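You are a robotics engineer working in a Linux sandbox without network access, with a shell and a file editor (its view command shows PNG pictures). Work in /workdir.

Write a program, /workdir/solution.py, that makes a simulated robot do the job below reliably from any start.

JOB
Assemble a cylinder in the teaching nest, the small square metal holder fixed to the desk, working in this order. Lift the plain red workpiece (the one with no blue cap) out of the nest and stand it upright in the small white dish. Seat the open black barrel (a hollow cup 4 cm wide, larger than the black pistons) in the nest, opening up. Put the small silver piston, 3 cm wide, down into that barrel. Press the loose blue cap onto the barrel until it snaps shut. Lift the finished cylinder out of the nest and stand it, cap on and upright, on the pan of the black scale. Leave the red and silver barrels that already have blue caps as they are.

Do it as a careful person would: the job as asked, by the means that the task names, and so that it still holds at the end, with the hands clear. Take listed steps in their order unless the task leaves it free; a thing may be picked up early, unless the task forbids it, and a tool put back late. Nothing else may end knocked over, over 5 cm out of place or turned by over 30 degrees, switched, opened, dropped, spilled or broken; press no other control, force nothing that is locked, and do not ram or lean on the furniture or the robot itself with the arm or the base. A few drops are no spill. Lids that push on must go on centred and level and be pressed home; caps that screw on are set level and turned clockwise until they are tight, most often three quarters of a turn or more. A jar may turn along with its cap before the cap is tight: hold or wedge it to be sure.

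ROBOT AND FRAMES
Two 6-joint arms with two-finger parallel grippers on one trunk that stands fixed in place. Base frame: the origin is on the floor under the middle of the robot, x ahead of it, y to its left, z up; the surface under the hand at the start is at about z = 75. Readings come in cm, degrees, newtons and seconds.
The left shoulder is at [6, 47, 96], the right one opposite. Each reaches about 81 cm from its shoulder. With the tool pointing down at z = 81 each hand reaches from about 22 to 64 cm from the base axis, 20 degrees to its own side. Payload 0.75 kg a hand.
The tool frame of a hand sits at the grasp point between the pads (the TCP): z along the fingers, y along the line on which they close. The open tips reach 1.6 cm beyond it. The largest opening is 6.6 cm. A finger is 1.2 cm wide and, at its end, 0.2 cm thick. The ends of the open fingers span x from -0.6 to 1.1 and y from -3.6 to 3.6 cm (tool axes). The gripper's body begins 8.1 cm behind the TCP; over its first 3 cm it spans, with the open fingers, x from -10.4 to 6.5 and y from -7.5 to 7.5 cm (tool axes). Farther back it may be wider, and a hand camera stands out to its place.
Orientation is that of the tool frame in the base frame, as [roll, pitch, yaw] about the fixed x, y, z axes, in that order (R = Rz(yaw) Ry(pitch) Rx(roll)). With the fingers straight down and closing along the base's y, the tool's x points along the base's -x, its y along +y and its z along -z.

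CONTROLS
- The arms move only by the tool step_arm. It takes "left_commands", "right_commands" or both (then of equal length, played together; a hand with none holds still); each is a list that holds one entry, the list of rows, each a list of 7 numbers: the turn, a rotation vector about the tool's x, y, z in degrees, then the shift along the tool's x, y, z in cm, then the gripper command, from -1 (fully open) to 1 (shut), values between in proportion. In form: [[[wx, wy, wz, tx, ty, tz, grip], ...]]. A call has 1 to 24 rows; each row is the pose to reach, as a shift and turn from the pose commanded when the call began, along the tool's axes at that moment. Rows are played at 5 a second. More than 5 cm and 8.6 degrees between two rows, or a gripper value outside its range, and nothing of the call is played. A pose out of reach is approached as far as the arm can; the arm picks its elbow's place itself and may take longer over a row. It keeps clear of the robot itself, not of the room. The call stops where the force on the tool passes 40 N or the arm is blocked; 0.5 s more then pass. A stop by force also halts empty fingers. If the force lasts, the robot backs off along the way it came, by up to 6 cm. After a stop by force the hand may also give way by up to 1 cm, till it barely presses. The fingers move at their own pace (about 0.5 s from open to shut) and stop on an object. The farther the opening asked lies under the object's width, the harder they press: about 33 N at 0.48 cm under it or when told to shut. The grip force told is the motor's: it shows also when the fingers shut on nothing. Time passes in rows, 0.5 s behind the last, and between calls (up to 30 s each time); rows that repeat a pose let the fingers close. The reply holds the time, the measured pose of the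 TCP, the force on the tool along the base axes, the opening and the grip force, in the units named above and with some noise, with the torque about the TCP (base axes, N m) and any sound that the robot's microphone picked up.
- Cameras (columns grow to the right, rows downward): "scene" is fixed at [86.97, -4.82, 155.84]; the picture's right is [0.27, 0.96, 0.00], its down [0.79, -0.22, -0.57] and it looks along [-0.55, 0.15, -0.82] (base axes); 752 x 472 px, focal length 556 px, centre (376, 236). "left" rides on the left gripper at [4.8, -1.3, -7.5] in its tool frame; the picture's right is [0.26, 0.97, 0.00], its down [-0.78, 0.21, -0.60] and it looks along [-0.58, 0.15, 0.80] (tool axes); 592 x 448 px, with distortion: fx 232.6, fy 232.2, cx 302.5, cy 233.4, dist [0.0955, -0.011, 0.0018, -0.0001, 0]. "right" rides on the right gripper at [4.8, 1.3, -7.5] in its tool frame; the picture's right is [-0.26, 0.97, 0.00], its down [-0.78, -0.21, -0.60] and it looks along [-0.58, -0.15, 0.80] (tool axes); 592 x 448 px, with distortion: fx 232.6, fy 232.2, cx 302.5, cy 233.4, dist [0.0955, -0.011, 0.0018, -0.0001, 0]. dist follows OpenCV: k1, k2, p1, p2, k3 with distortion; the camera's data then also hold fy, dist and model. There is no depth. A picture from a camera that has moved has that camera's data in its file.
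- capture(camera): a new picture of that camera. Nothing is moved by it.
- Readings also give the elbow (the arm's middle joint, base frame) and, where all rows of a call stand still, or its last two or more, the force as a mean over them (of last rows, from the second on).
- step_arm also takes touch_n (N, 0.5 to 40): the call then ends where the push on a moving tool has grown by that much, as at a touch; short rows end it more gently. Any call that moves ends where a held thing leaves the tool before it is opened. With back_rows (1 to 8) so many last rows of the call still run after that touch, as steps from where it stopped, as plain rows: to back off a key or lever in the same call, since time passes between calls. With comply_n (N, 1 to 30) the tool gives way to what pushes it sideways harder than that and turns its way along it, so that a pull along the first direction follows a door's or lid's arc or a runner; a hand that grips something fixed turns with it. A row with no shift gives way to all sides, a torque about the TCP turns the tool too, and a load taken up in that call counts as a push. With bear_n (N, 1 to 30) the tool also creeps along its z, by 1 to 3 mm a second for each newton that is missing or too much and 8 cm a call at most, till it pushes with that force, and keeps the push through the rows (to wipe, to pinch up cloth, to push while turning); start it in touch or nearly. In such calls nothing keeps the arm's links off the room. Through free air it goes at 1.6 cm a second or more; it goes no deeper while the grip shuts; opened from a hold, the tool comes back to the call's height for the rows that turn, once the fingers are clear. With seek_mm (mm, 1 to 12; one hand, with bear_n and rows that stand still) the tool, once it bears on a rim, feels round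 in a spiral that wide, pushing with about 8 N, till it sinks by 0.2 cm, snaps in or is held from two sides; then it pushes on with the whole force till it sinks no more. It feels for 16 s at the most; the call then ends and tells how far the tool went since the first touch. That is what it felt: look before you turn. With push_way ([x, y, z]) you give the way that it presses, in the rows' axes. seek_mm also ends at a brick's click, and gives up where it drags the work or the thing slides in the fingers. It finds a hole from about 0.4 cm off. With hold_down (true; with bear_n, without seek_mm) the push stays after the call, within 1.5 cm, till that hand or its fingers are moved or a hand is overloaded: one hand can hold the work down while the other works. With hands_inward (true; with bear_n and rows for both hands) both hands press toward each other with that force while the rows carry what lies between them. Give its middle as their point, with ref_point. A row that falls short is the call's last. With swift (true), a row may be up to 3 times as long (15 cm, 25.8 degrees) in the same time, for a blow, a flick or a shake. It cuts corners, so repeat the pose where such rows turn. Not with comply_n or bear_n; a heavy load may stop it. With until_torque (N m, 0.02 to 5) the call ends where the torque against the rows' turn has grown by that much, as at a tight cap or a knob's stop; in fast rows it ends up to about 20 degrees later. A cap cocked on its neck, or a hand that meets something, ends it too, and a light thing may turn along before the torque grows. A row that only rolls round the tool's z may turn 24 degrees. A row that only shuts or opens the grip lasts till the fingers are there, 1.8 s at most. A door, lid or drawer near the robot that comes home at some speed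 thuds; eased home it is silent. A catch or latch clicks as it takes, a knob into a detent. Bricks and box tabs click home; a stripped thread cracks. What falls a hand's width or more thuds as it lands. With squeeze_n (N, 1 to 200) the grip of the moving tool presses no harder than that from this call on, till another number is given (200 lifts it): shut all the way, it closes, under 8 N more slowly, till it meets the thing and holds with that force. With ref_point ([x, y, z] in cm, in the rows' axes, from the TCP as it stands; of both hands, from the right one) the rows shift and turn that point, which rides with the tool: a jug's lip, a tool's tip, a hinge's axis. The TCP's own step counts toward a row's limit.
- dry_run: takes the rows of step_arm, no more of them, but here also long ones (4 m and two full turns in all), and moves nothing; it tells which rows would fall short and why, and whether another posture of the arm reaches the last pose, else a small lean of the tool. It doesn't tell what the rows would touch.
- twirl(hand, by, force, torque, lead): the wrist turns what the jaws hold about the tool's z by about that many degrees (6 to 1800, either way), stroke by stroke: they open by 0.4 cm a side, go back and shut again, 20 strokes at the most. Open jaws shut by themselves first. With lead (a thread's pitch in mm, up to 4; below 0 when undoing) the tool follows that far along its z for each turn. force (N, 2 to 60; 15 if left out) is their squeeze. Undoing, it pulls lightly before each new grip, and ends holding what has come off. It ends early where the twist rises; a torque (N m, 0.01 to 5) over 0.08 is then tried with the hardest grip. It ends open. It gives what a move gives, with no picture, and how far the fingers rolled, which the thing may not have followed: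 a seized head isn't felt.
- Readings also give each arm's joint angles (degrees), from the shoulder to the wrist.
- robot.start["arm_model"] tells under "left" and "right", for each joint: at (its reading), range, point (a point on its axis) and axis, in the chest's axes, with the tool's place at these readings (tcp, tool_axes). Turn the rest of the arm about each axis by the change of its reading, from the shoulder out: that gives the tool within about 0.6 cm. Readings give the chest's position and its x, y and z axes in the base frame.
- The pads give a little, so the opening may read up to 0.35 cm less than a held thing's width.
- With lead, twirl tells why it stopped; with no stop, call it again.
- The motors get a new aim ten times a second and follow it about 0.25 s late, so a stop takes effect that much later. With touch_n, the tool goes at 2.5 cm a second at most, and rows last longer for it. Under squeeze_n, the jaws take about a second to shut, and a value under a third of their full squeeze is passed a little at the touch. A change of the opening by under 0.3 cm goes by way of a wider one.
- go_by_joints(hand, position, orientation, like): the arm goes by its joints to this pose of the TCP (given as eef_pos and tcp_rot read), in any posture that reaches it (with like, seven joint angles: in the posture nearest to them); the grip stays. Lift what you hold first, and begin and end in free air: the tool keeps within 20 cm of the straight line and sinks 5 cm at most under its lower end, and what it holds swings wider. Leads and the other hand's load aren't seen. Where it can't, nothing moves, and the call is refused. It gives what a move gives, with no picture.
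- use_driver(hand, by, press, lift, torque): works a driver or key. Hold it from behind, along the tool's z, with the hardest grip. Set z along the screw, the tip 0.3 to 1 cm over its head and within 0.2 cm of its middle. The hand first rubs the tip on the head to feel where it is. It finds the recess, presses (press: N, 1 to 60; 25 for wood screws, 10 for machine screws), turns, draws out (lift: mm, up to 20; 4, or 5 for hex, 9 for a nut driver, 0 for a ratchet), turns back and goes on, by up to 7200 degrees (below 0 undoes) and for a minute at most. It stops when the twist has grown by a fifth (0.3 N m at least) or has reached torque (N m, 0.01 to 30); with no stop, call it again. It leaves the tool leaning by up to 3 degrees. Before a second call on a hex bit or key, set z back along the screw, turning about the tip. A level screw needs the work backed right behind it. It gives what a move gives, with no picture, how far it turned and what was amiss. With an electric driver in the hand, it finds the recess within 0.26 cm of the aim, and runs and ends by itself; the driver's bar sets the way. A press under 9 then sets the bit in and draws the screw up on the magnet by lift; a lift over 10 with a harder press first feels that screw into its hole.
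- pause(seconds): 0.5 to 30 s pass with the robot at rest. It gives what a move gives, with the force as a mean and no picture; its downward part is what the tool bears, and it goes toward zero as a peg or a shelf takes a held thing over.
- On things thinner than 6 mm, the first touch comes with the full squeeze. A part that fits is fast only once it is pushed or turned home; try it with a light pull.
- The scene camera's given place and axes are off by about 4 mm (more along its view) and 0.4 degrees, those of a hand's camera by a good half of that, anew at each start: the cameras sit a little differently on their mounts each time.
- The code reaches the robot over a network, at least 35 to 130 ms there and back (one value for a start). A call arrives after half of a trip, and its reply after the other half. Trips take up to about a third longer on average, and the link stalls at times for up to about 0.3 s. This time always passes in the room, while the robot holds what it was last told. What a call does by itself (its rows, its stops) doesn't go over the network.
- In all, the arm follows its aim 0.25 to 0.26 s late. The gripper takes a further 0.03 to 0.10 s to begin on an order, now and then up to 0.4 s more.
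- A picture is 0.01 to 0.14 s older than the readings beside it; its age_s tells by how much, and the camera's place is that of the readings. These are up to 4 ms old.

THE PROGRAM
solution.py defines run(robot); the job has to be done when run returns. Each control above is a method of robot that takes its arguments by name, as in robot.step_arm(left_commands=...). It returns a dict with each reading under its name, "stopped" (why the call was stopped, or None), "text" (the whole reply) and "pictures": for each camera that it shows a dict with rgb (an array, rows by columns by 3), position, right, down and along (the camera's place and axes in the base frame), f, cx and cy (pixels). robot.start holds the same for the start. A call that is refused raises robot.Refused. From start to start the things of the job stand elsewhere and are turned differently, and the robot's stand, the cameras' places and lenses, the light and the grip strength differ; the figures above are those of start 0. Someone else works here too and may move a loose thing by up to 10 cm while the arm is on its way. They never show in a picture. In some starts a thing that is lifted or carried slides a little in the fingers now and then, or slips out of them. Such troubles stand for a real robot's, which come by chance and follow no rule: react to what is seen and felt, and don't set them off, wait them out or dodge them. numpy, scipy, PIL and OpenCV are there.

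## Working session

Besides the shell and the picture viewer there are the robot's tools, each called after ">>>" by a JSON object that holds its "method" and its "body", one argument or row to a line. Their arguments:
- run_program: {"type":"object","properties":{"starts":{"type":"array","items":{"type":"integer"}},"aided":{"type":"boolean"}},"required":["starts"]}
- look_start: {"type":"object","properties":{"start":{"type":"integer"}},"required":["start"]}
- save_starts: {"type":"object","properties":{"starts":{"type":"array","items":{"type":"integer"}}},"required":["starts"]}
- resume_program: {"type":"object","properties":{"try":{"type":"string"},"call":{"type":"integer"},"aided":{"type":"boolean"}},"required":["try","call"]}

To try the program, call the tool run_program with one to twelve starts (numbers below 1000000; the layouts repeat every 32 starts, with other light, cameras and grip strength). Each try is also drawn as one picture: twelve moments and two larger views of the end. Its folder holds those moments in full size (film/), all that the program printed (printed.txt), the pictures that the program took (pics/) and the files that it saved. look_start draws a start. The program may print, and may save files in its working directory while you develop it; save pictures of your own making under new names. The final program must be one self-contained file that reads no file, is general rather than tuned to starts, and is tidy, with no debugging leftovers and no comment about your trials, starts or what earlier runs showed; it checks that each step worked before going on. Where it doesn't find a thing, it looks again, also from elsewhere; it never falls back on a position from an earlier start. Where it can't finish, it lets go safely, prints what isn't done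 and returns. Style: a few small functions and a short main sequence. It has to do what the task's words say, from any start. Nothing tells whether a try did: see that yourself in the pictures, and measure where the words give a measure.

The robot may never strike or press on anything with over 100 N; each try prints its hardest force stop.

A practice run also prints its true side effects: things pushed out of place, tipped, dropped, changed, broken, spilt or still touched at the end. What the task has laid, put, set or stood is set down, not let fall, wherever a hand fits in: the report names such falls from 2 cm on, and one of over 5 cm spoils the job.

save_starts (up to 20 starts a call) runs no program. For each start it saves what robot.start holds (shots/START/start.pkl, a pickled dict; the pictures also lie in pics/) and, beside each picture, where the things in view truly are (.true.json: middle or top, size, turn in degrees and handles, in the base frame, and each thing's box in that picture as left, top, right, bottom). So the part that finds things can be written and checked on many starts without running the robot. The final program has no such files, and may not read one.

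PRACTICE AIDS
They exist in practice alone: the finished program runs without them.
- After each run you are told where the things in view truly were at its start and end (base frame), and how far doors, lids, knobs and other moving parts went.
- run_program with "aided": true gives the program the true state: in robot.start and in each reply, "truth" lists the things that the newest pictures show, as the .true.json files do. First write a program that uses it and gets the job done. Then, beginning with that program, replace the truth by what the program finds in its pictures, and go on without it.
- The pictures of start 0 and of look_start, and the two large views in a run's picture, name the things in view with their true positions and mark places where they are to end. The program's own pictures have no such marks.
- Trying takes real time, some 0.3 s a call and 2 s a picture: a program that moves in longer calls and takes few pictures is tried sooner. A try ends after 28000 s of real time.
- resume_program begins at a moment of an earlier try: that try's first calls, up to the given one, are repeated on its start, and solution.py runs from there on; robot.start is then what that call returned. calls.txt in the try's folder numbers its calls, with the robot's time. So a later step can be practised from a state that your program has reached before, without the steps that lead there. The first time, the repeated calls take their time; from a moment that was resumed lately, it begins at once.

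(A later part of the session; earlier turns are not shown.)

>>> {"method": "run_program", "body": {
  "starts": [1,2,3,5,6,8,9,11,13,14,16,18],
  "aided": true
}}

```text
start 1: the program ran to its end; ended at 304 s after 142 calls; force stops 0; side effects: red1 was dropped, not set down; black barrel was dropped, not set down; black cylinder barrel was let fall 8 cm into its place; picture: runs/026_start1/film.png
truly, at the start (base frame, cm): red workpiece middle [48.5, -6.5, 80.0], turned -90.0 degrees; white weighing dish top [38.4, 1.1, 75.2], turned 78.0 degrees; black cylinder barrel middle [56.9, -24.9, 76.2], turned 62.0 degrees; teaching nest on the desk top [48.5, -6.5, 78.8], turned -90.0 degrees; silver piston middle [59.7, -8.5, 76.4], turned -90.0 degrees; black cylinder barrel top [56.9, -24.9, 75.3], turned 62.0 degrees; parts scale pan top [58.8, 13.0, 76.8], turned -90.0 degrees; blue barrel cap middle [50.0, -24.0, 77.8], turned -90.0 degrees; red cylinder barrel middle [50.0, -24.0, 76.2], turned -90.0 degrees; blue barrel cap middle [50.0, -16.0, 77.8], turned -90.0 degrees; grey workpiece pallet middle [54.5, -40.0, 75.6], turned -90.0 degrees; silver cylinder barrel middle [50.0, -16.0, 76.2], turned -90.0 degrees; white weighing dish middle [38.4, 1.1, 75.6], turned 78.0 degrees; blue barrel cap middle [65.0, -24.0, 75.5], turned -90.0 degrees; parts scale tare button middle [48.4, 7.5, 76.9], slid to -0.0 (shut 0.0, open 0.2); feed key middle [68.9, -38.0, 78.4], slid to -0.0 (shut 0.0, open 0.2)
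truly, at the end (base frame, cm): red workpiece middle [45.3, -14.5, 76.2], turned -101.0 degrees; white weighing dish top [38.4, 1.1, 75.2], turned 78.0 degrees; black cylinder barrel middle [38.2, -14.6, 76.2], turned 101.0 degrees; silver piston middle [35.8, -18.9, 75.9], turned -140.0 degrees; black cylinder barrel top [38.2, -14.6, 75.3], turned 101.0 degrees; parts scale pan top [58.8, 13.0, 76.8], turned -90.0 degrees; blue barrel cap middle [50.0, -24.0, 77.8], turned -90.0 degrees; red cylinder barrel middle [50.0, -24.0, 76.2], turned -90.0 degrees; blue barrel cap middle [50.0, -16.0, 77.8], turned -90.0 degrees; grey workpiece pallet middle [54.5, -40.0, 75.6], turned -90.0 degrees; silver cylinder barrel middle [50.0, -16.0, 76.2], turned -90.0 degrees; blue barrel cap middle [35.4, -8.0, 75.5], turned 180.0 degrees; parts scale tare button middle [48.4, 7.5, 76.9], slid to -0.0 (shut 0.0, open 0.2); parts scale middle [57.0, 13.0, 75.9], turned -90.0 degrees; cross screwdriver middle [48.5, -64.0, 76.5], turned -87.0 degrees; feed key middle [68.9, -38.0, 78.4], slid to -0.0 (shut 0.0, open 0.2)
truly, parts that move: parts scale tare button slides from 0 (shut) to 2 (open) mm: -0 at the start, -0 to -0 on the way, -0 at the end; feed key slides from 0 (shut) to 2 (open) mm: -0 at the start, -0 to -0 on the way, -0 at the end

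start 2: the program ran to its end; ended at 243 s after 129 calls; force stops 0; side effects: red1 was dropped, not set down; black barrel was dropped, not set down; black cylinder barrel was let fall 7 cm into its place; picture: runs/026_start2/film.png
truly, at the start (base frame, cm): red workpiece middle [47.5, -6.3, 80.0], turned 172.0 degrees; white weighing dish top [29.4, 10.7, 75.2], turned 60.0 degrees; black cylinder barrel middle [56.8, -23.7, 76.2], turned -90.0 degrees; teaching nest on the desk top [48.5, -6.5, 78.8], turned -90.0 degrees; silver piston middle [59.7, -8.5, 76.4], turned -90.0 degrees; black cylinder barrel top [56.8, -23.7, 75.3], turned -90.0 degrees; parts scale pan top [58.8, 13.0, 76.8], turned -90.0 degrees; white weighing dish middle [29.4, 10.7, 75.6], turned 60.0 degrees; blue barrel cap middle [50.0, -24.0, 77.8], turned -90.0 degrees; blue barrel cap middle [50.0, -16.0, 77.8], turned -90.0 degrees; parts scale tare button middle [48.4, 7.5, 76.9], slid to -0.0 (shut 0.0, open 0.2); red cylinder barrel middle [50.0, -24.0, 76.2], turned -90.0 degrees; silver cylinder barrel middle [50.0, -16.0, 76.2], turned -90.0 degrees; marker pen middle [54.0, 0.0, 75.9], turned -2.0 degrees; parts scale middle [57.0, 13.0, 75.9], turned -90.0 degrees; grey workpiece pallet middle [54.5, -40.0, 75.6], turned -90.0 degrees
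truly, at the end (base frame, cm): red workpiece middle [34.8, -24.9, 76.2], turned -2.0 degrees; white weighing dish top [29.4, 10.7, 75.2], turned 60.0 degrees; black cylinder barrel middle [41.9, -10.4, 76.2], turned 86.0 degrees; teaching nest on the desk top [48.5, -6.5, 78.8], turned -90.0 degrees; silver piston middle [34.3, -15.6, 77.0], turned -149.0 degrees; black cylinder barrel top [41.9, -10.4, 75.3], turned 86.0 degrees; parts scale pan top [58.8, 13.0, 76.8], turned -90.0 degrees; blue barrel cap middle [50.0, -24.0, 77.8], turned -90.0 degrees; red cylinder barrel middle [50.0, -24.0, 76.2], turned -90.0 degrees; blue barrel cap middle [34.4, -14.9, 75.5], turned 38.0 degrees; grey workpiece pallet middle [54.5, -40.0, 75.6], turned -90.0 degrees; blue barrel cap middle [50.0, -16.0, 77.8], turned -90.0 degrees; silver cylinder barrel middle [50.0, -16.0, 76.2], turned -90.0 degrees; white weighing dish middle [29.4, 10.7, 75.6], turned 60.0 degrees; parts scale tare button middle [48.4, 7.5, 76.9], slid to -0.0 (shut 0.0, open 0.2); parts scale middle [57.0, 13.0, 75.9], turned -90.0 degrees
truly, parts that move: parts scale tare button slides from 0 (shut) to 2 (open) mm: -0 at the start, -0 to -0 on the way, -0 at the end; feed key slides from 0 (shut) to 2 (open) mm: -0 at the start, -0 to -0 on the way, -0 at the end

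start 3: the program ran to its end; ended at 196 s after 110 calls; force stops 0; side effects: red1 tipped; black barrel tipped; red1 was dropped, not set down; black barrel was dropped, not set down; black cylinder barrel was let fall 5 cm into its place; picture: runs/026_start3/film.png
truly, at the start (base frame, cm): red workpiece middle [48.5, -6.5, 80.0], turned -90.0 degrees; white weighing dish top [28.7, 1.5, 75.2], turned 133.0 degrees; black cylinder barrel middle [57.0, -25.1, 76.2], turned -18.0 degrees; teaching nest on the desk top [48.5, -6.5, 78.8], turned -90.0 degrees; silver piston middle [59.7, -8.5, 76.4], turned -90.0 degrees; black cylinder barrel top [57.0, -25.1, 75.3], turned -18.0 degrees; parts scale pan top [58.8, 13.0, 76.8], turned -90.0 degrees; white weighing dish middle [28.7, 1.5, 75.6], turned 133.0 degrees; parts scale tare button middle [48.4, 7.5, 76.9], slid to -0.0 (shut 0.0, open 0.2); marker pen middle [54.0, 0.0, 75.9], turned -2.0 degrees; parts scale middle [57.0, 13.0, 75.9], turned -90.0 degrees; blue barrel cap middle [50.0, -16.0, 77.8], turned -90.0 degrees; blue barrel cap middle [50.0, -24.0, 77.8], turned -90.0 degrees; silver cylinder barrel middle [50.0, -16.0, 76.2], turned -90.0 degrees; red cylinder barrel middle [50.0, -24.0, 76.2], turned -90.0 degrees; yellow piston tray middle [62.0, -11.0, 75.8], turned -90.0 degrees
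truly, at the end (base frame, cm): red workpiece middle [41.7, -10.5, 76.6], turned -163.0 degrees; white weighing dish top [28.7, 1.5, 75.2], turned 133.0 degrees; black cylinder barrel middle [59.7, -19.8, 76.2], turned 108.0 degrees; teaching nest on the desk top [48.5, -6.5, 78.8], turned -90.0 degrees; black cylinder barrel top [59.7, -19.8, 77.2], turned 108.0 degrees; parts scale pan top [58.8, 13.0, 76.8], turned -90.0 degrees; blue barrel cap middle [50.0, -24.0, 77.8], turned -90.0 degrees; red cylinder barrel middle [50.0, -24.0, 76.2], turned -90.0 degrees; grey workpiece pallet middle [54.5, -40.0, 75.6], turned -90.0 degrees; blue barrel cap middle [50.0, -16.0, 77.8], turned -90.0 degrees; silver cylinder barrel middle [50.0, -16.0, 76.2], turned -90.0 degrees; parts scale tare button middle [48.4, 7.5, 76.9], slid to -0.0 (shut 0.0, open 0.2); blue barrel cap middle [62.4, -22.8, 75.5], turned -100.0 degrees; parts scale middle [57.0, 13.0, 75.9], turned -90.0 degrees; cross screwdriver middle [48.5, -64.0, 76.5], turned -87.0 degrees; feed key middle [68.9, -38.0, 78.4], slid to -0.0 (shut 0.0, open 0.2)
truly, parts that move: parts scale tare button slides from 0 (shut) to 2 (open) mm: -0 at the start, -0 to -0 on the way, -0 at the end; feed key slides from 0 (shut) to 2 (open) mm: -0 at the start, -0 to -0 on the way, -0 at the end; swing key slides from 0 (shut) to 2 (open) mm: -0 at the start, -0 to -0 on the way, -0 at the end
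Setback: the right arm was stopped: stopped in row 8 (right hand): the held thing left the tool; the commanded pose is now the measured one
Setback: the right arm was stopped: stopped in row 13 (right hand): the held thing left the tool; the commanded pose is now the measured one

start 5: the program ran to its end; ended at 270 s after 138 calls; force stops 0; side effects: red1 tipped; black barrel tipped; black barrel was dropped, not set down; red1 was dropped, not set down; black cylinder barrel was let fall 13 cm into its place; picture: runs/026_start5/film.png
truly, at the start (base frame, cm): red workpiece middle [48.5, -1.5, 80.0], turned -90.0 degrees; white weighing dish top [32.9, 2.2, 75.2], turned -94.0 degrees; black cylinder barrel middle [56.8, -17.6, 76.2], turned -97.0 degrees; teaching nest on the desk top [48.5, -1.5, 78.8], turned -90.0 degrees; silver piston middle [59.7, -3.5, 76.4], turned -90.0 degrees; black cylinder barrel top [56.8, -17.6, 75.3], turned -97.0 degrees; parts scale pan top [58.8, 18.0, 76.8], turned -90.0 degrees; blue barrel cap middle [50.0, -19.0, 77.8], turned -90.0 degrees; red cylinder barrel middle [50.0, -19.0, 76.2], turned -90.0 degrees; blue barrel cap middle [50.0, -11.0, 77.8], turned -90.0 degrees; white weighing dish middle [32.9, 2.2, 75.6], turned -94.0 degrees; parts scale tare button middle [48.4, 12.5, 76.9], slid to -0.0 (shut 0.0, open 0.2); grey workpiece pallet middle [54.5, -35.0, 75.6], turned -90.0 degrees; silver cylinder barrel middle [50.0, -11.0, 76.2], turned -90.0 degrees; marker pen middle [54.0, 5.0, 75.9], turned -2.0 degrees; parts scale middle [57.0, 18.0, 75.9], turned -90.0 degrees
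truly, at the end (base frame, cm): red workpiece middle [36.6, -2.7, 77.0], turned -158.0 degrees; white weighing dish top [32.8, 2.4, 75.2], turned -93.0 degrees; black cylinder barrel middle [47.1, -7.9, 77.0], turned -7.0 degrees; teaching nest on the desk top [48.5, -1.5, 78.8], turned -90.0 degrees; silver piston middle [33.6, -21.3, 76.0], turned 35.0 degrees; black cylinder barrel top [46.9, -8.8, 77.0], turned -7.0 degrees; parts scale pan top [58.8, 18.0, 76.8], turned -90.0 degrees; blue barrel cap middle [50.0, -19.0, 77.8], turned -90.0 degrees; grey workpiece pallet middle [54.5, -35.0, 75.6], turned -90.0 degrees; red cylinder barrel middle [50.0, -19.0, 76.2], turned -90.0 degrees; blue barrel cap middle [44.0, -14.2, 75.5], turned 116.0 degrees; parts scale tare button middle [48.4, 12.5, 76.9], slid to -0.0 (shut 0.0, open 0.2); blue barrel cap middle [50.3, -11.0, 77.8], turned -92.0 degrees; silver cylinder barrel middle [50.3, -11.0, 76.2], turned -92.0 degrees; parts scale middle [57.0, 18.0, 75.9], turned -90.0 degrees; cross screwdriver middle [48.5, -59.0, 76.5], turned -87.0 degrees
truly, parts that move: parts scale tare button slides from 0 (shut) to 2 (open) mm: -0 at the start, -0 to -0 on the way, -0 at the end; feed key slides from 0 (shut) to 2 (open) mm: -0 at the start, -0 to -0 on the way, -0 at the end; swing key slides from 0 (shut) to 2 (open) mm: -0 at the start, -0 to -0 on the way, -0 at the end

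start 6: the program ran to its end; ended at 267 s after 134 calls; force stops 0; side effects: red1 tipped; black barrel tipped; red1 was dropped, not set down; black barrel was dropped, not set down; black cylinder barrel was let fall 9 cm into its place; picture: runs/026_start6/film.png
truly, at the start (base frame, cm): red workpiece middle [53.1, -6.2, 80.0], turned 115.0 degrees; white weighing dish top [45.3, -6.7, 75.2], turned -111.0 degrees; black cylinder barrel middle [63.8, -23.0, 76.2], turned -134.0 degrees; teaching nest on the desk top [53.5, -6.5, 78.8], turned -90.0 degrees; silver piston middle [64.7, -8.5, 76.4], turned -90.0 degrees; black cylinder barrel top [63.8, -23.0, 75.3], turned -134.0 degrees; parts scale pan top [63.8, 13.0, 76.8], turned -90.0 degrees; white weighing dish middle [45.3, -6.7, 75.6], turned -111.0 degrees; parts scale tare button middle [53.4, 7.5, 76.9], slid to -0.0 (shut 0.0, open 0.2); blue barrel cap middle [55.0, -16.0, 77.8], turned -90.0 degrees; blue barrel cap middle [55.0, -24.0, 77.8], turned -90.0 degrees; silver cylinder barrel middle [55.0, -16.0, 76.2], turned -90.0 degrees; red cylinder barrel middle [55.0, -24.0, 76.2], turned -90.0 degrees; marker pen middle [59.0, 0.0, 75.9], turned -2.0 degrees; parts scale middle [62.0, 13.0, 75.9], turned -90.0 degrees
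truly, at the end (base frame, cm): red workpiece middle [49.2, -12.3, 76.2], turned -126.0 degrees; white weighing dish top [45.8, -5.6, 75.2], turned -102.0 degrees; black cylinder barrel middle [59.6, -8.4, 76.2], turned -55.0 degrees; teaching nest on the desk top [53.5, -6.5, 78.8], turned -90.0 degrees; silver piston middle [55.8, -12.4, 75.9], turned 52.0 degrees; black cylinder barrel top [59.6, -8.4, 77.2], turned -55.0 degrees; parts scale pan top [63.8, 13.0, 76.8], turned -90.0 degrees; blue barrel cap middle [35.1, -17.5, 75.5], turned 142.0 degrees; blue barrel cap middle [55.0, -24.0, 77.8], turned -90.0 degrees; red cylinder barrel middle [55.0, -24.0, 76.2], turned -90.0 degrees; blue barrel cap middle [55.0, -16.1, 77.8], turned -90.0 degrees; grey workpiece pallet middle [59.5, -40.0, 75.6], turned -90.0 degrees; silver cylinder barrel middle [55.0, -16.1, 76.2], turned -90.0 degrees; white weighing dish middle [45.8, -5.6, 75.6], turned -102.0 degrees; parts scale tare button middle [53.4, 7.5, 76.9], slid to -0.0 (shut 0.0, open 0.2); cross screwdriver middle [53.5, -64.0, 76.5], turned -87.0 degrees
truly, parts that move: parts scale tare button slides from 0 (shut) to 2 (open) mm: -0 at the start, -0 to -0 on the way, -0 at the end; feed key slides from 0 (shut) to 2 (open) mm: -0 at the start, -0 to -0 on the way, -0 at the end; swing key slides from 0 (shut) to 2 (open) mm: -0 at the start, -0 to -0 on the way, -0 at the end

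start 8: the program ran to its end; ended at 263 s after 129 calls; force stops 0; side effects: red1 tipped; black barrel was dropped, not set down; red1 was dragged, not carried; black cylinder barrel was let fall 7 cm into its place; picture: runs/026_start8/film.png
truly, at the start (base frame, cm): red workpiece middle [48.5, -6.5, 80.0], turned -90.0 degrees; white weighing dish top [40.0, 7.6, 75.2], turned 102.0 degrees; black cylinder barrel middle [58.8, -23.0, 76.2], turned 23.0 degrees; teaching nest on the desk top [48.5, -6.5, 78.8], turned -90.0 degrees; silver piston middle [59.7, -8.5, 76.4], turned -90.0 degrees; black cylinder barrel top [58.8, -23.0, 75.3], turned 23.0 degrees; parts scale pan top [58.8, 13.0, 76.8], turned -90.0 degrees; white weighing dish middle [40.0, 7.6, 75.6], turned 102.0 degrees; parts scale tare button middle [48.4, 7.5, 76.9], slid to -0.0 (shut 0.0, open 0.2); blue barrel cap middle [50.0, -24.0, 77.8], turned -90.0 degrees; red cylinder barrel middle [50.0, -24.0, 76.2], turned -90.0 degrees; blue barrel cap middle [50.0, -16.0, 77.8], turned -90.0 degrees; silver cylinder barrel middle [50.0, -16.0, 76.2], turned -90.0 degrees; marker pen middle [54.0, 0.0, 75.9], turned -2.0 degrees; parts scale middle [57.0, 13.0, 75.9], turned -90.0 degrees; grey workpiece pallet middle [54.5, -40.0, 75.6], turned -90.0 degrees
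truly, at the end (base frame, cm): red workpiece middle [44.5, 3.1, 77.0], turned 81.0 degrees; white weighing dish top [39.9, 7.9, 75.2], turned 104.0 degrees; black cylinder barrel middle [39.9, -4.6, 76.8], turned 48.0 degrees; teaching nest on the desk top [48.5, -6.5, 78.8], turned -90.0 degrees; silver piston middle [39.2, -18.5, 76.0], turned -93.0 degrees; black cylinder barrel top [39.9, -4.9, 75.9], turned 48.0 degrees; parts scale pan top [58.8, 13.0, 76.8], turned -90.0 degrees; blue barrel cap middle [50.0, -24.0, 77.8], turned -90.0 degrees; red cylinder barrel middle [50.0, -24.0, 76.2], turned -90.0 degrees; grey workpiece pallet middle [54.5, -40.0, 75.6], turned -90.0 degrees; blue barrel cap middle [50.0, -16.0, 77.8], turned -90.0 degrees; silver cylinder barrel middle [50.0, -16.0, 76.2], turned -90.0 degrees; blue barrel cap middle [40.3, -8.6, 75.5], turned 131.0 degrees; white weighing dish middle [39.9, 7.9, 75.6], turned 104.0 degrees; parts scale tare button middle [48.4, 7.5, 76.9], slid to -0.0 (shut 0.0, open 0.2); parts scale middle [57.0, 13.0, 75.9], turned -90.0 degrees
truly, parts that move: parts scale tare button slides from 0 (shut) to 2 (open) mm: -0 at the start, -0 to -0 on the way, -0 at the end; feed key slides from 0 (shut) to 2 (open) mm: -0 at the start, -0 to -0 on the way, -0 at the end; swing key slides from 0 (shut) to 2 (open) mm: -0 at the start, -0 to -0 on the way, -0 at the end; test key slides from 0 (shut) to 2 (open) mm: -0 at the start, -0 to -0 on the way, -0 at the end
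Setback: the red workpiece is not to be seen

start 9: the program ran to its end; ended at 246 s after 127 calls; force stops 0; side effects: black barrel tipped; black barrel was dropped, not set down; red1 was dropped, not set down; black cylinder barrel was let fall 8 cm into its place; picture: runs/026_start9/film.png
truly, at the start (base frame, cm): red workpiece middle [43.5, -1.5, 80.0], turned -90.0 degrees; white weighing dish top [29.6, 6.7, 75.2], turned -127.0 degrees; black cylinder barrel middle [66.5, -19.5, 76.2], turned 108.0 degrees; teaching nest on the desk top [43.5, -1.5, 78.8], turned -90.0 degrees; silver piston middle [54.7, -3.5, 76.4], turned -90.0 degrees; black cylinder barrel top [66.5, -19.5, 75.3], turned 108.0 degrees; parts scale pan top [53.8, 18.0, 76.8], turned -90.0 degrees; parts scale tare button middle [43.4, 12.5, 76.9], slid to -0.0 (shut 0.0, open 0.2); white weighing dish middle [29.6, 6.7, 75.6], turned -127.0 degrees; blue barrel cap middle [45.0, -19.0, 77.8], turned -90.0 degrees; marker pen middle [49.0, 5.0, 75.9], turned -2.0 degrees; blue barrel cap middle [45.0, -11.0, 77.8], turned -90.0 degrees; red cylinder barrel middle [45.0, -19.0, 76.2], turned -90.0 degrees; parts scale middle [52.0, 18.0, 75.9], turned -90.0 degrees; silver cylinder barrel middle [45.0, -11.0, 76.2], turned -90.0 degrees; yellow piston tray middle [57.0, -6.0, 75.8], turned -90.0 degrees
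truly, at the end (base frame, cm): red workpiece middle [23.0, -14.4, 76.2], turned -3.0 degrees; white weighing dish top [29.6, 6.7, 75.2], turned -127.0 degrees; black cylinder barrel middle [46.6, -7.9, 77.0], turned 172.0 degrees; teaching nest on the desk top [43.5, -1.5, 78.8], turned -90.0 degrees; silver piston middle [35.0, -5.6, 75.9], turned 11.0 degrees; black cylinder barrel top [46.8, -7.0, 77.0], turned 172.0 degrees; parts scale pan top [53.8, 18.0, 76.8], turned -90.0 degrees; grey workpiece pallet middle [49.5, -35.0, 75.6], turned -90.0 degrees; blue barrel cap middle [46.2, -19.1, 77.8], turned -83.0 degrees; blue barrel cap middle [41.2, -18.9, 75.5], turned -160.0 degrees; red cylinder barrel middle [46.2, -19.1, 76.2], turned -83.0 degrees; parts scale tare button middle [43.4, 12.5, 76.9], slid to -0.0 (shut 0.0, open 0.2); blue barrel cap middle [45.0, -11.0, 77.8], turned -90.0 degrees; parts scale middle [52.0, 18.0, 75.9], turned -90.0 degrees; silver cylinder barrel middle [45.0, -11.0, 76.2], turned -90.0 degrees; cross screwdriver middle [43.5, -59.0, 76.5], turned -87.0 degrees
truly, parts that move: parts scale tare button slides from 0 (shut) to 2 (open) mm: -0 at the start, -0 to -0 on the way, -0 at the end; feed key slides from 0 (shut) to 2 (open) mm: -0 at the start, -0 to -0 on the way, -0 at the end; swing key slides from 0 (shut) to 2 (open) mm: -0 at the start, -0 to -0 on the way, -0 at the end; test key slides from 0 (shut) to 2 (open) mm: -0 at the start, -0 to -0 on the way, -0 at the end

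start 11: the program ran to its end; ended at 261 s after 134 calls; force stops 0; side effects: red1 tipped; black barrel tipped; red1 was dropped, not set down; black barrel was dropped, not set down; black cylinder barrel was let fall 8 cm into its place; picture: runs/026_start11/film.png
truly, at the start (base frame, cm): red workpiece middle [48.5, -1.5, 80.0], turned -90.0 degrees; white weighing dish top [38.8, 13.4, 75.2], turned 175.0 degrees; black cylinder barrel middle [55.6, -17.6, 76.2], turned -5.0 degrees; teaching nest on the desk top [48.5, -1.5, 78.8], turned -90.0 degrees; silver piston middle [59.7, -3.5, 76.4], turned -90.0 degrees; black cylinder barrel top [55.6, -17.6, 75.3], turned -5.0 degrees; parts scale pan top [58.8, 18.0, 76.8], turned -90.0 degrees; white weighing dish middle [38.8, 13.4, 75.6], turned 175.0 degrees; parts scale tare button middle [48.4, 12.5, 76.9], slid to -0.0 (shut 0.0, open 0.2); marker pen middle [54.0, 5.0, 75.9], turned -2.0 degrees; parts scale middle [57.0, 18.0, 75.9], turned -90.0 degrees; blue barrel cap middle [50.0, -11.0, 77.8], turned -90.0 degrees; silver cylinder barrel middle [50.0, -11.0, 76.2], turned -90.0 degrees; blue barrel cap middle [50.0, -19.0, 77.8], turned -90.0 degrees; red cylinder barrel middle [50.0, -19.0, 76.2], turned -90.0 degrees; yellow piston tray middle [62.0, -6.0, 75.8], turned -90.0 degrees
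truly, at the end (base frame, cm): red workpiece middle [20.4, -4.5, 77.0], turned -175.0 degrees; white weighing dish top [38.8, 13.4, 75.2], turned 175.0 degrees; black cylinder barrel middle [46.2, -8.9, 76.2], turned -18.0 degrees; teaching nest on the desk top [48.5, -1.5, 78.8], turned -90.0 degrees; silver piston middle [36.8, -13.1, 76.0], turned 143.0 degrees; black cylinder barrel top [46.2, -8.9, 77.2], turned -18.0 degrees; parts scale pan top [58.8, 18.0, 76.8], turned -90.0 degrees; blue barrel cap middle [50.0, -19.0, 77.8], turned -90.0 degrees; grey workpiece pallet middle [54.5, -35.0, 75.6], turned -90.0 degrees; red cylinder barrel middle [50.0, -19.0, 76.2], turned -90.0 degrees; white weighing dish middle [38.8, 13.4, 75.6], turned 175.0 degrees; blue barrel cap middle [38.9, -9.9, 75.5], turned 163.0 degrees; parts scale tare button middle [48.4, 12.5, 76.9], slid to -0.0 (shut 0.0, open 0.2); blue barrel cap middle [50.0, -11.0, 77.8], turned -90.0 degrees; cross screwdriver middle [48.5, -59.0, 76.5], turned -87.0 degrees; silver cylinder barrel middle [50.0, -11.0, 76.2], turned -90.0 degrees
truly, parts that move: parts scale tare button slides from 0 (shut) to 2 (open) mm: -0 at the start, -0 to -0 on the way, -0 at the end; feed key slides from 0 (shut) to 2 (open) mm: -0 at the start, -0 to -0 on the way, -0 at the end

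start 13: the program ran to its end; ended at 243 s after 134 calls; force stops 0; side effects: red1 tipped; black barrel was dropped, not set down; red1 was dropped, not set down; black cylinder barrel was let fall 8 cm into its place; picture: runs/026_start13/film.png
truly, at the start (base frame, cm): red workpiece middle [48.5, -1.5, 80.0], turned -90.0 degrees; white weighing dish top [28.5, 2.6, 75.2], turned -29.0 degrees; black cylinder barrel middle [56.2, -18.0, 76.2], turned 8.0 degrees; teaching nest on the desk top [48.5, -1.5, 78.8], turned -90.0 degrees; silver piston middle [59.7, -3.5, 76.4], turned -90.0 degrees; black cylinder barrel top [56.2, -18.0, 75.3], turned 8.0 degrees; parts scale pan top [58.8, 18.0, 76.8], turned -90.0 degrees; blue barrel cap middle [50.0, -19.0, 77.8], turned -90.0 degrees; white weighing dish middle [28.5, 2.6, 75.6], turned -29.0 degrees; blue barrel cap middle [50.0, -11.0, 77.8], turned -90.0 degrees; red cylinder barrel middle [50.0, -19.0, 76.2], turned -90.0 degrees; parts scale tare button middle [48.4, 12.5, 76.9], slid to -0.0 (shut 0.0, open 0.2); silver cylinder barrel middle [50.0, -11.0, 76.2], turned -90.0 degrees; marker pen middle [54.0, 5.0, 75.9], turned -2.0 degrees; grey workpiece pallet middle [54.5, -35.0, 75.6], turned -90.0 degrees; parts scale middle [57.0, 18.0, 75.9], turned -90.0 degrees
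truly, at the end (base frame, cm): red workpiece middle [42.6, -14.6, 76.2], turned -19.0 degrees; white weighing dish top [28.5, 2.6, 75.2], turned -29.0 degrees; black cylinder barrel middle [42.5, 2.8, 76.2], turned 27.0 degrees; teaching nest on the desk top [48.5, -1.5, 78.8], turned -90.0 degrees; silver piston middle [34.6, -4.6, 75.9], turned -117.0 degrees; black cylinder barrel top [42.5, 2.8, 75.3], turned 27.0 degrees; parts scale pan top [58.8, 18.0, 76.8], turned -90.0 degrees; blue barrel cap middle [50.0, -19.0, 77.8], turned -90.0 degrees; grey workpiece pallet middle [54.5, -35.0, 75.6], turned -90.0 degrees; red cylinder barrel middle [50.0, -19.0, 76.2], turned -90.0 degrees; parts scale tare button middle [48.4, 12.5, 76.9], slid to -0.0 (shut 0.0, open 0.2); blue barrel cap middle [50.0, -11.1, 77.8], turned -90.0 degrees; cross screwdriver middle [48.5, -59.0, 76.5], turned -87.0 degrees; silver cylinder barrel middle [50.0, -11.1, 76.2], turned -90.0 degrees; parts scale middle [57.0, 18.0, 75.9], turned -90.0 degrees; feed key middle [68.9, -33.0, 78.4], slid to -0.0 (shut 0.0, open 0.2)
truly, parts that move: parts scale tare button slides from 0 (shut) to 2 (open) mm: -0 at the start, -0 to -0 on the way, -0 at the end; feed key slides from 0 (shut) to 2 (open) mm: -0 at the start, -0 to -0 on the way, -0 at the end; swing key slides from 0 (shut) to 2 (open) mm: -0 at the start, -0 to -0 on the way, -0 at the end

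start 14: the program ran to its end; ended at 265 s after 138 calls; force stops 0; side effects: black barrel was dropped, not set down; red1 was dropped, not set down; black cylinder barrel was let fall 6 cm into its place; picture: runs/026_start14/film.png
truly, at the start (base frame, cm): red workpiece middle [53.5, -6.5, 80.0], turned -90.0 degrees; white weighing dish top [38.8, 0.7, 75.2], turned -31.0 degrees; black cylinder barrel middle [61.9, -21.0, 76.2], turned 92.0 degrees; teaching nest on the desk top [53.5, -6.5, 78.8], turned -90.0 degrees; silver piston middle [64.7, -8.5, 76.4], turned -90.0 degrees; black cylinder barrel top [61.9, -21.0, 75.3], turned 92.0 degrees; parts scale pan top [63.8, 13.0, 76.8], turned -90.0 degrees; white weighing dish middle [38.8, 0.7, 75.6], turned -31.0 degrees; parts scale tare button middle [53.4, 7.5, 76.9], slid to -0.0 (shut 0.0, open 0.2); blue barrel cap middle [55.0, -16.0, 77.8], turned -90.0 degrees; blue barrel cap middle [55.0, -24.0, 77.8], turned -90.0 degrees; marker pen middle [59.0, 0.0, 75.9], turned -2.0 degrees; parts scale middle [62.0, 13.0, 75.9], turned -90.0 degrees; silver cylinder barrel middle [55.0, -16.0, 76.2], turned -90.0 degrees; red cylinder barrel middle [55.0, -24.0, 76.2], turned -90.0 degrees
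truly, at the end (base frame, cm): red workpiece middle [49.1, -20.7, 76.2], turned 100.0 degrees; white weighing dish top [38.8, 0.7, 75.2], turned -31.0 degrees; black cylinder barrel middle [48.1, 0.3, 76.2], turned -162.0 degrees; teaching nest on the desk top [53.5, -6.5, 78.8], turned -90.0 degrees; silver piston middle [36.7, -12.8, 75.9], turned 90.0 degrees; black cylinder barrel top [48.1, 0.3, 75.3], turned -162.0 degrees; parts scale pan top [63.8, 13.0, 76.8], turned -90.0 degrees; blue barrel cap middle [55.0, -24.0, 77.8], turned -90.0 degrees; blue barrel cap middle [41.1, -15.1, 75.5], turned -158.0 degrees; red cylinder barrel middle [55.0, -24.0, 76.2], turned -90.0 degrees; blue barrel cap middle [55.0, -16.0, 77.8], turned -90.0 degrees; grey workpiece pallet middle [59.5, -40.0, 75.6], turned -90.0 degrees; silver cylinder barrel middle [55.0, -16.0, 76.2], turned -90.0 degrees; parts scale tare button middle [53.4, 7.5, 76.9], slid to -0.0 (shut 0.0, open 0.2); white weighing dish middle [38.8, 0.7, 75.6], turned -31.0 degrees; cross screwdriver middle [53.5, -64.0, 76.5], turned -87.0 degrees
truly, parts that move: parts scale tare button slides from 0 (shut) to 2 (open) mm: -0 at the start, -0 to -0 on the way, -0 at the end; feed key slides from 0 (shut) to 2 (open) mm: -0 at the start, -0 to -0 on the way, -0 at the end

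start 16: the program ran to its end; ended at 274 s after 138 calls; force stops 0; side effects: red1 tipped; black barrel tipped; red1 was dropped, not set down; black barrel was dropped, not set down; picture: runs/026_start16/film.png
truly, at the start (base frame, cm): red workpiece middle [48.5, -6.5, 80.0], turned -90.0 degrees; white weighing dish top [34.6, 16.2, 75.2], turned -52.0 degrees; black cylinder barrel middle [72.1, -25.7, 76.2], turned 73.0 degrees; teaching nest on the desk top [48.5, -6.5, 78.8], turned -90.0 degrees; silver piston middle [59.7, -8.5, 76.4], turned -90.0 degrees; black cylinder barrel top [72.1, -25.7, 75.3], turned 73.0 degrees; parts scale pan top [58.8, 13.0, 76.8], turned -90.0 degrees; parts scale tare button middle [48.4, 7.5, 76.9], slid to -0.0 (shut 0.0, open 0.2); white weighing dish middle [34.6, 16.2, 75.6], turned -52.0 degrees; parts scale middle [57.0, 13.0, 75.9], turned -90.0 degrees; marker pen middle [54.0, 0.0, 75.9], turned -2.0 degrees; blue barrel cap middle [50.0, -16.0, 77.8], turned -90.0 degrees; blue barrel cap middle [50.0, -24.0, 77.8], turned -90.0 degrees; silver cylinder barrel middle [50.0, -16.0, 76.2], turned -90.0 degrees; red cylinder barrel middle [50.0, -24.0, 76.2], turned -90.0 degrees; black piston middle [64.3, -8.5, 76.4], turned -90.0 degrees
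truly, at the end (base frame, cm): red workpiece middle [50.8, -11.6, 77.2], turned 132.0 degrees; white weighing dish top [34.6, 16.2, 75.2], turned -52.0 degrees; black cylinder barrel middle [37.1, 1.5, 77.0], turned 109.0 degrees; teaching nest on the desk top [48.5, -6.5, 78.8], turned -90.0 degrees; silver piston middle [40.3, -17.0, 75.9], turned -95.0 degrees; black cylinder barrel top [36.2, 1.2, 77.0], turned 109.0 degrees; parts scale pan top [58.8, 13.0, 76.8], turned -90.0 degrees; blue barrel cap middle [50.0, -24.0, 77.8], turned -90.0 degrees; red cylinder barrel middle [50.0, -24.0, 76.2], turned -90.0 degrees; white weighing dish middle [34.6, 16.2, 75.6], turned -52.0 degrees; blue barrel cap middle [50.1, -18.2, 77.8], turned -106.0 degrees; grey workpiece pallet middle [54.5, -40.0, 75.6], turned -90.0 degrees; silver cylinder barrel middle [50.1, -18.2, 76.2], turned -106.0 degrees; blue barrel cap middle [40.7, -11.6, 75.5], turned 97.0 degrees; parts scale tare button middle [48.4, 7.5, 76.9], slid to -0.0 (shut 0.0, open 0.2); parts scale middle [57.0, 13.0, 75.9], turned -90.0 degrees
truly, parts that move: parts scale tare button slides from 0 (shut) to 2 (open) mm: -0 at the start, -0 to -0 on the way, -0 at the end; feed key slides from 0 (shut) to 2 (open) mm: -0 at the start, -0 to -0 on the way, -0 at the end; swing key slides from 0 (shut) to 2 (open) mm: -0 at the start, -0 to -0 on the way, -0 at the end; test key slides from 0 (shut) to 2 (open) mm: -0 at the start, -0 to -0 on the way, -0 at the end

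start 18: the program ran to its end; ended at 252 s after 129 calls; force stops 0; side effects: black barrel tipped; black barrel was dropped, not set down; red1 was dropped, not set down; black cylinder barrel was let fall 6 cm into its place; picture: runs/026_start18/film.png
truly, at the start (base frame, cm): red workpiece middle [48.5, -1.5, 80.0], turned -90.0 degrees; white weighing dish top [35.5, 19.2, 75.2], turned 11.0 degrees; black cylinder barrel middle [56.2, -16.7, 76.2], turned -25.0 degrees; teaching nest on the desk top [48.5, -1.5, 78.8], turned -90.0 degrees; silver piston middle [59.7, -3.5, 76.4], turned -90.0 degrees; black cylinder barrel top [56.2, -16.7, 75.3], turned -25.0 degrees; parts scale pan top [58.8, 18.0, 76.8], turned -90.0 degrees; white weighing dish middle [35.5, 19.2, 75.6], turned 11.0 degrees; parts scale tare button middle [48.4, 12.5, 76.9], slid to -0.0 (shut 0.0, open 0.2); blue barrel cap middle [50.0, -11.0, 77.8], turned -90.0 degrees; blue barrel cap middle [50.0, -19.0, 77.8], turned -90.0 degrees; silver cylinder barrel middle [50.0, -11.0, 76.2], turned -90.0 degrees; red cylinder barrel middle [50.0, -19.0, 76.2], turned -90.0 degrees; marker pen middle [54.0, 5.0, 75.9], turned -2.0 degrees; parts scale middle [57.0, 18.0, 75.9], turned -90.0 degrees; yellow piston tray middle [62.0, -6.0, 75.8], turned -90.0 degrees
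truly, at the end (base frame, cm): red workpiece middle [33.1, -25.8, 76.2], turned 98.0 degrees; white weighing dish top [35.5, 19.2, 75.2], turned 11.0 degrees; black cylinder barrel middle [54.5, -6.6, 77.0], turned 7.0 degrees; teaching nest on the desk top [48.5, -1.5, 78.8], turned -90.0 degrees; silver piston middle [27.5, -13.0, 76.4], turned -126.0 degrees; black cylinder barrel top [54.6, -7.5, 77.0], turned 7.0 degrees; parts scale pan top [58.8, 18.0, 76.8], turned -90.0 degrees; white weighing dish middle [35.5, 19.2, 75.6], turned 11.0 degrees; blue barrel cap middle [50.0, -19.0, 77.8], turned -90.0 degrees; grey workpiece pallet middle [54.5, -35.0, 75.6], turned -90.0 degrees; red cylinder barrel middle [50.0, -19.0, 76.2], turned -90.0 degrees; parts scale tare button middle [48.4, 12.5, 76.9], slid to -0.0 (shut 0.0, open 0.2); blue barrel cap middle [50.0, -11.0, 77.8], turned -90.0 degrees; cross screwdriver middle [48.5, -59.0, 76.5], turned -87.0 degrees; silver cylinder barrel middle [50.0, -11.0, 76.2], turned -90.0 degrees; parts scale middle [57.0, 18.0, 75.9], turned -90.0 degrees
truly, parts that move: parts scale tare button slides from 0 (shut) to 2 (open) mm: -0 at the start, -0 to -0 on the way, -0 at the end; feed key slides from 0 (shut) to 2 (open) mm: -0 at the start, -0 to -0 on the way, -0 at the end
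```

```bash
cd /workdir && cp dev/old/sol_025.py solution.py
cat dev/load.py; cat tmp/k3.py | head -40; for r in runs/026_start{1,2,3,5}; do echo $r; grep -E "BEFORE|DROP|AFTER|TRUE|LOOK|TROUBLE" $r/notes.txt | cut -c1-260; done
```

```text
import glob, pickle, json, sys, time
def note(*a): pass
for _f in sorted(glob.glob('/workdir/dev/c[0-9]_*.py')): exec(compile(open(_f).read(), _f, 'exec'))
np.set_printoptions(suppress=True, linewidth=200, precision=2)
def start(i): return pickle.load(open(f'/workdir/shots/{i}/start.pkl', 'rb'))
def things(i):
    out = []
    for c in ['scene', 'left', 'right']: out += json.load(open(f'/workdir/shots/{i}/pics/000_{c}.true.json'))['things']
    return out
def truth(i):
    out = {}
    for t in things(i):
        n = t['name'] + ('' if 'centre' in t else ' top')
        if n == 'blue barrel cap' and t['centre'][2] > 76.5: n = 'capped'
        out[n] = t
    if 'teaching nest on the desk top' in out:
        N = np.array(out['teaching nest on the desk top']['top'])
        for n, d in (('parts scale', (8.5, 19.5, -2.9)), ('silver piston', (11.2, -2, -2.4)), ('blue barrel cap', (16.5, -17.5, -3.25))):
            out.setdefault(n, dict(centre=(N + d).tolist()))
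    return out
def log(run): return pickle.load(open(glob.glob(f'/workdir/runs/{run}*/log.pkl')[0], 'rb'))
def draw(view, items, box=None, k=3, gamma=0.8, size=70, text=None):
    """items: list of (outline, pose)"""
    pts = [view.project((pose @ o(pose.inv @ view.pose.p)[:, :3])[view.shows(pose @ o(pose.inv @ view.pose.p)[:, :3])]) for o, pose in items]
    c = view.project(items[0][1] @ items[0][0](np.array([9., 0, 9]))[:, :3].mean(0)) if box is None else np.array(box)
    x, y = np.clip(c - size, -390, 500).astype(int)
    im = cv2.copyMakeBorder(view.picture['rgb'], 400, 600, 400, 600, 0)[y + 400:y + 400 + 2 * size, x + 400:x + 400 + 2 * size, ::-1]
    im = cv2.resize((255 * (im / 255) ** gamma).astype('uint8'), None, fx=k, fy=k, interpolation=cv2.INTER_CUBIC)
    for P, col in zip(pts, [(0, 255, 0), (255, 0, 255), (0, 255, 255)] * 3):
        for q in P: cv2.circle(im, tuple((((q - [x, y] + .5) * k - .5) * 16).round().astype(int)), 12, col, -1, cv2.LINE_AA, 4)
    if text: cv2.putText(im, text, (3, 16), 0, 0.55, (0, 0, 255), 2)
    return im
def sheet(ims, cols, path='/workdir/tmp/z.png'):
    ims = list(ims) + [np.zeros_like(ims[0])] * (-len(ims) % cols)
    cv2.imwrite(path, np.vstack([np.hstack(ims[k:k + cols]) for k in range(0, len(ims), cols)]))
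def views(L, name, err=(0, 0, 0)):
    """index -> View of hand camera, tool pose from the camera pose (no skew)"""
    s = L[0]['r']; gap = OPEN; out = {}
    mount = Pose(np.array(s[name + '_eef_pos']), Rotation.from_euler('xyz', s[name + '_tcp_rot'], degrees=True).as_matrix()).inv @ camera_pose(s['pictures'][name])
    for i, l in enumerate(L):
        gap = l['r'].get(name + '_finger_gap', gap)
        if l['call'] == 'capture' and l['kw']['camera'] == name:
            pic = l['r']['pictures'][name]; tool = camera_pose(pic) @ mount.inv
            v = View(pic, tool @ (mount + np.array(err)), tool, gap); v.truth = l['r'].get('truth')
            out[i] = v
    return out
class _Fake: Refused = KeyError
def joints(L, name):
    """call index -> (commanded joints per row, joints before, joints after, pose after)"""
    r = _Fake(); r.start = L[0]['r']; arm = Arm(r, name); out = {}; cmd = None
    for i, l in enumerate(L[1:], 1):
        q0 = arm.q.copy()
        if l['call'] == 'go_by_joints' and l['kw']['hand'] == name:
            cmd = Pose(np.array(l['kw']['position']), Rotation.from_euler('xyz', l['kw']['orientation'], degrees=True).as_matrix()); arm.read(l['r'])
        elif l['call'] == 'step_arm' and name + '_commands' in l['kw']:
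            poses = [cmd @ Pose(np.array(x[3:6]), turn(x[:3])) for x in l['kw'][name + '_commands'][0]]; cmd = poses[-1]
            arm.read(l['r']); qs = []; q = arm.q
            for p in poses[::-1]: q = arm.inverse(p, q); qs.append(q)
            out[i] = (np.array(qs[::-1]), q0, arm.q.copy(), arm.pose)
    return out, arm
exec(open('dev/load.py').read())
import re
def lview(L,i,name):
    st=L[i].get('state') or L[i-1]['state']; h=st['hands'][name=='right']; s=L[0]['r']
    mount = Pose(np.array(s[name + '_eef_pos']), Rotation.from_euler('xyz', s[name + '_tcp_rot'], degrees=True).as_matrix()).inv @ camera_pose(s['pictures'][name])
    gap=next(x['r'][name+'_finger_gap'] for x in L[i::-1] if name+'_finger_gap' in x['r'])
    pic=L[i]['r']['pictures'][name]; tool=camera_pose(pic)@mount.inv@Pose(*h['skew'])
    return View(pic,tool@Pose(*h['eye']),tool,gap)
if __name__=='__main__':
  for d in sorted(glob.glob('/workdir/runs/023_*')):
    L=pickle.load(open(d+'/log.pkl','rb'))
    for l in open(d+'/notes.txt'):
        m=re.match(r'\[(\d+)\] (\w+) measure (loose blue cap|finished cylinder) \[(.*?)\]',l)
        if m and float(l.split()[-1])>0.4:
            i=int(m[1]); v=lview(L,i,m[2]); p=np.array(m[4].split(),float)+(m[3]!='loose blue cap')*2.2*UP
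            pose,own=CAP.locate(v,Pose(p),2)
            cyl=fit(v,CYLINDER.outline,pose+-2.2*UP,0.1,1,(2.5,1.5,1.5))[1]
            def wall(eye):
                o=Part('w',bodies=[(2,0,2.2)],rims=[(2.0,0.1,110,180,0)]).outline(eye); return o
            w=fit(v,wall,pose+-2.2*UP,0.05,1,(2.5,1.5))[1]
            print(d[-7:],i,m[3][:5],p.round(1),'own %.2f cyl %.2f wall %.2f'%(own,cyl,w))
runs/026_start1
[2] BEFORE loose blue cap
[21] DROP loose blue cap tilt [ 35.97 -12.78  86.93] 99.98 [ 23.73  36.85 107.26  83.05  76.38  36.49]
[30] AFTER loose blue cap
[30] TRUE {'name': 'blue barrel cap', 'centre': [35.4, -8.0, 75.5], 'size': [3.9, 3.9, 1.1], 'yaw': 180.0, 'tilt': 0, 'foot_top_z': [75.0, 76.1]}
[33] LOOK loose blue cap right [34.64 -7.09 75.5 ]
[35] LOOK loose blue cap right [34.64 -7.09 75.5 ]
[37] LOOK loose blue cap right [34.64 -7.09 75.5 ]
[42] BEFORE silver piston
[58] DROP silver piston tilt [ 36.67 -16.72  89.15] 119.01 [ 20.74  30.53 131.24 116.76  78.12  15.17]
[68] AFTER silver piston
[68] TRUE {'name': 'silver piston', 'centre': [37.7, -16.6, 75.9], 'size': [3.0, 3.0, 2.0], 'yaw': -160.0, 'tilt': 127, 'foot_top_z': [73.7, 78.2]}
[71] LOOK silver piston right [ 38.46 -16.42  75.9 ]
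[73] LOOK silver piston right [ 38.46 -16.42  75.9 ]
[75] LOOK silver piston right [ 38.46 -16.42  75.9 ]
[79] BEFORE black barrel
[93] DROP black barrel real [ 44.63 -11.31  87.  ] 0.57 [43.49 34.5  76.08 -2.27 61.95  0.66]
[100] AFTER black barrel
[100] TRUE {'name': 'black cylinder barrel', 'centre': [38.2, -14.6, 76.2], 'size': [4.0, 4.0, 2.5], 'yaw': 101.0, 'tilt': 0, 'foot_top_z': [75.0, 77.5]}
[103] LOOK black barrel right [ 37.53 -14.5   76.2 ]
[105] LOOK black barrel right [ 37.53 -14.5   76.2 ]
[107] LOOK black barrel right [ 37.53 -14.5   76.2 ]
[111] BEFORE red workpiece
[127] DROP red workpiece real [ 45.88 -14.68  87.  ] 0.23 [39.9  29.01 86.43 -2.91 51.64  1.48]
[134] AFTER red workpiece
[134] TRUE {'name': 'red workpiece', 'centre': [45.3, -14.5, 76.2], 'size': [4.0, 4.0, 2.5], 'yaw': -101.0, 'tilt': 0, 'foot_top_z': [75.0, 77.5]}
[137] LOOK red workpiece right [ 44.91 -13.87  76.2 ]
[139] LOOK red workpiece right [ 44.91 -13.87  76.2 ]
[141] LOOK red workpiece right [ 44.91 -13.87  76.2 ]
runs/026_start2
[6] BEFORE loose blue cap
[24] DROP loose blue cap tilt [ 37.37 -17.55  89.15] 112.89 [ 70.62  37.79 108.6  -83.38  87.82 -32.34]
[32] AFTER loose blue cap
[32] TRUE {'name': 'blue barrel cap', 'centre': [34.4, -14.9, 75.5], 'size': [3.9, 3.9, 1.1], 'yaw': 38.0, 'tilt': 0, 'foot_top_z': [75.0, 76.1]}
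[34] LOOK loose blue cap right [ 33.86 -13.96  75.5 ]
[36] LOOK loose blue cap right [ 33.86 -13.96  75.5 ]
[38] LOOK loose blue cap right [ 33.86 -13.96  75.5 ]
[40] BEFORE silver piston
[54] DROP silver piston tilt [ 34.87 -16.8   82.38] 84.36 [ 32.68  19.4  133.07 110.9   31.8   34.46]
[62] AFTER silver piston
[62] TRUE {'name': 'silver piston', 'centre': [34.3, -15.6, 77.0], 'size': [3.0, 3.0, 2.0], 'yaw': -149.0, 'tilt': 127, 'foot_top_z': [74.8, 79.3]}
[64] LOOK silver piston right [ 35.06 -15.57  77.  ]
[66] LOOK silver piston right [ 35.06 -15.57  77.  ]
[68] LOOK silver piston right [ 35.06 -15.57  77.  ]
[71] BEFORE black barrel
[85] DROP black barrel real [ 47.89 -10.23  87.  ] 0.59 [40.18 38.76 68.81  3.47 61.75 -1.31]
[92] AFTER black barrel
[92] TRUE {'name': 'black cylinder barrel', 'centre': [41.9, -10.4, 76.2], 'size': [4.0, 4.0, 2.5], 'yaw': 86.0, 'tilt': 0, 'foot_top_z': [75.0, 77.5]}
[94] LOOK black barrel right [41.78 -9.56 76.2 ]
[96] LOOK black barrel right [41.78 -9.56 76.2 ]
[98] LOOK black barrel right [41.78 -9.56 76.2 ]
[101] BEFORE red workpiece
[114] DROP red workpiece tilt [ 41.   -19.61  86.02] 83.98 [ 31.33  20.57 139.12 159.39  47.65   7.84]
[122] AFTER red workpiece
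[122] TRUE {'name': 'red workpiece', 'centre': [34.8, -24.9, 76.2], 'size': [4.0, 4.0, 2.5], 'yaw': -2.0, 'tilt': 0, 'foot_top_z': [75.0, 77.5]}
[124] LOOK red workpiece right [ 34.21 -24.51  76.2 ]
[126] LOOK red workpiece right [ 34.21 -24.51  76.2 ]
[128] LOOK red workpiece right [ 34.21 -24.51  76.2 ]
runs/026_start3
[6] BEFORE loose blue cap
[23] DROP loose blue cap real [43.76 -3.26 87.  ] 11.1 [48.69 38.61 70.24  1.79 53.57 -0.87]
[24] TROUBLE the right arm was stopped: stopped in row 8 (right hand): the held thing left the tool; the commanded pose is now the measured one
[28] BEFORE silver piston
[42] DROP silver piston tilt [ 41.73 -17.58  87.67] 110.61 [ 64.06  37.97 102.28 -79.68  78.78 -40.29]
[50] AFTER silver piston
[50] TRUE {'name': 'silver piston', 'centre': [41.0, -12.7, 76.0], 'size': [3.0, 3.0, 2.0], 'yaw': -44.0, 'tilt': 0, 'foot_top_z': [75.0, 77.0]}
[52] LOOK silver piston right [ 41.52 -13.52  76.  ]
[54] LOOK silver piston right [ 41.52 -13.52  76.  ]
[56] LOOK silver piston right [ 41.52 -13.52  76.  ]
[59] BEFORE black barrel
[74] DROP black barrel real [46.08 -8.21 87.  ] 0.45 [43.73 38.79 68.73  1.04 61.66 -0.16]
[75] TROUBLE the right arm was stopped: stopped in row 13 (right hand): the held thing left the tool; the commanded pose is now the measured one
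[78] BEFORE red workpiece
[93] DROP red workpiece tilt [ 37.73 -19.64  89.15] 106.63 [ 25.68  25.65 143.79 145.71  76.04   6.61]
[102] AFTER red workpiece
[102] TRUE {'name': 'red workpiece', 'centre': [41.7, -10.5, 76.6], 'size': [4.0, 4.0, 2.5], 'yaw': -163.0, 'tilt': 170, 'foot_top_z': [74.9, 78.3]}
[104] LOOK red workpiece right [ 41.04 -10.5   76.6 ]
[106] LOOK red workpiece right [ 41.04 -10.5   76.6 ]
[108] LOOK red workpiece right [ 41.04 -10.5   76.6 ]
runs/026_start5
[6] BEFORE loose blue cap
[20] DROP loose blue cap tilt [ 39.91 -16.72  85.53] 98.95 [  47.01   21.36  136.82 -162.66   44.1    -6.97]
[30] AFTER loose blue cap
[30] TRUE {'name': 'blue barrel cap', 'centre': [44.0, -14.4, 75.5], 'size': [3.9, 3.9, 1.1], 'yaw': 116.0, 'tilt': 0, 'foot_top_z': [75.0, 76.1]}
[32] LOOK loose blue cap right [ 44.15 -15.34  75.5 ]
[34] LOOK loose blue cap right [ 44.15 -15.34  75.5 ]
[36] LOOK loose blue cap right [ 44.15 -15.34  75.5 ]
[39] BEFORE silver piston
[54] DROP silver piston tilt [ 37.23 -20.07  86.66] 110.29 [  62.91   22.51  136.85 -116.06   59.9   -19.57]
[63] AFTER silver piston
[63] TRUE {'name': 'silver piston', 'centre': [33.6, -21.3, 76.0], 'size': [3.0, 3.0, 2.0], 'yaw': 35.0, 'tilt': 0, 'foot_top_z': [75.0, 77.0]}
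[65] LOOK silver piston right [ 33.06 -20.96  76.  ]
[67] LOOK silver piston right [ 33.06 -20.96  76.  ]
[69] LOOK silver piston right [ 33.06 -20.96  76.  ]
[71] BEFORE black barrel
[90] DROP black barrel tilt [ 34.34 -19.15  89.15] 100.9 [  51.85   24.75  151.06 -165.12   81.16   -1.02]
[99] AFTER black barrel
[99] TRUE {'name': 'black cylinder barrel', 'centre': [47.1, -7.9, 77.0], 'size': [4.0, 4.0, 2.5], 'yaw': -7.0, 'tilt': 90, 'foot_top_z': [74.7, 79.3]}
[101] LOOK black barrel right [46.33 -8.59 77.  ]
[103] LOOK black barrel right [46.33 -8.59 77.  ]
[105] LOOK black barrel right [46.33 -8.59 77.  ]
[108] BEFORE red workpiece
[121] DROP red workpiece tilt [ 40.55 -13.2   86.75] 99.24 [21.25 41.24 95.09 76.24 78.15 44.98]
[129] AFTER red workpiece
[129] TRUE {'name': 'red workpiece', 'centre': [36.6, -2.7, 77.0], 'size': [4.0, 4.0, 2.5], 'yaw': -158.0, 'tilt': 90, 'foot_top_z': [74.2, 79.8]}
[132] LOOK red workpiece right [36.43 -3.02 77.  ]
[134] LOOK red workpiece right [36.43 -3.02 77.  ]
[136] LOOK red workpiece right [36.43 -3.02 77.  ]
```

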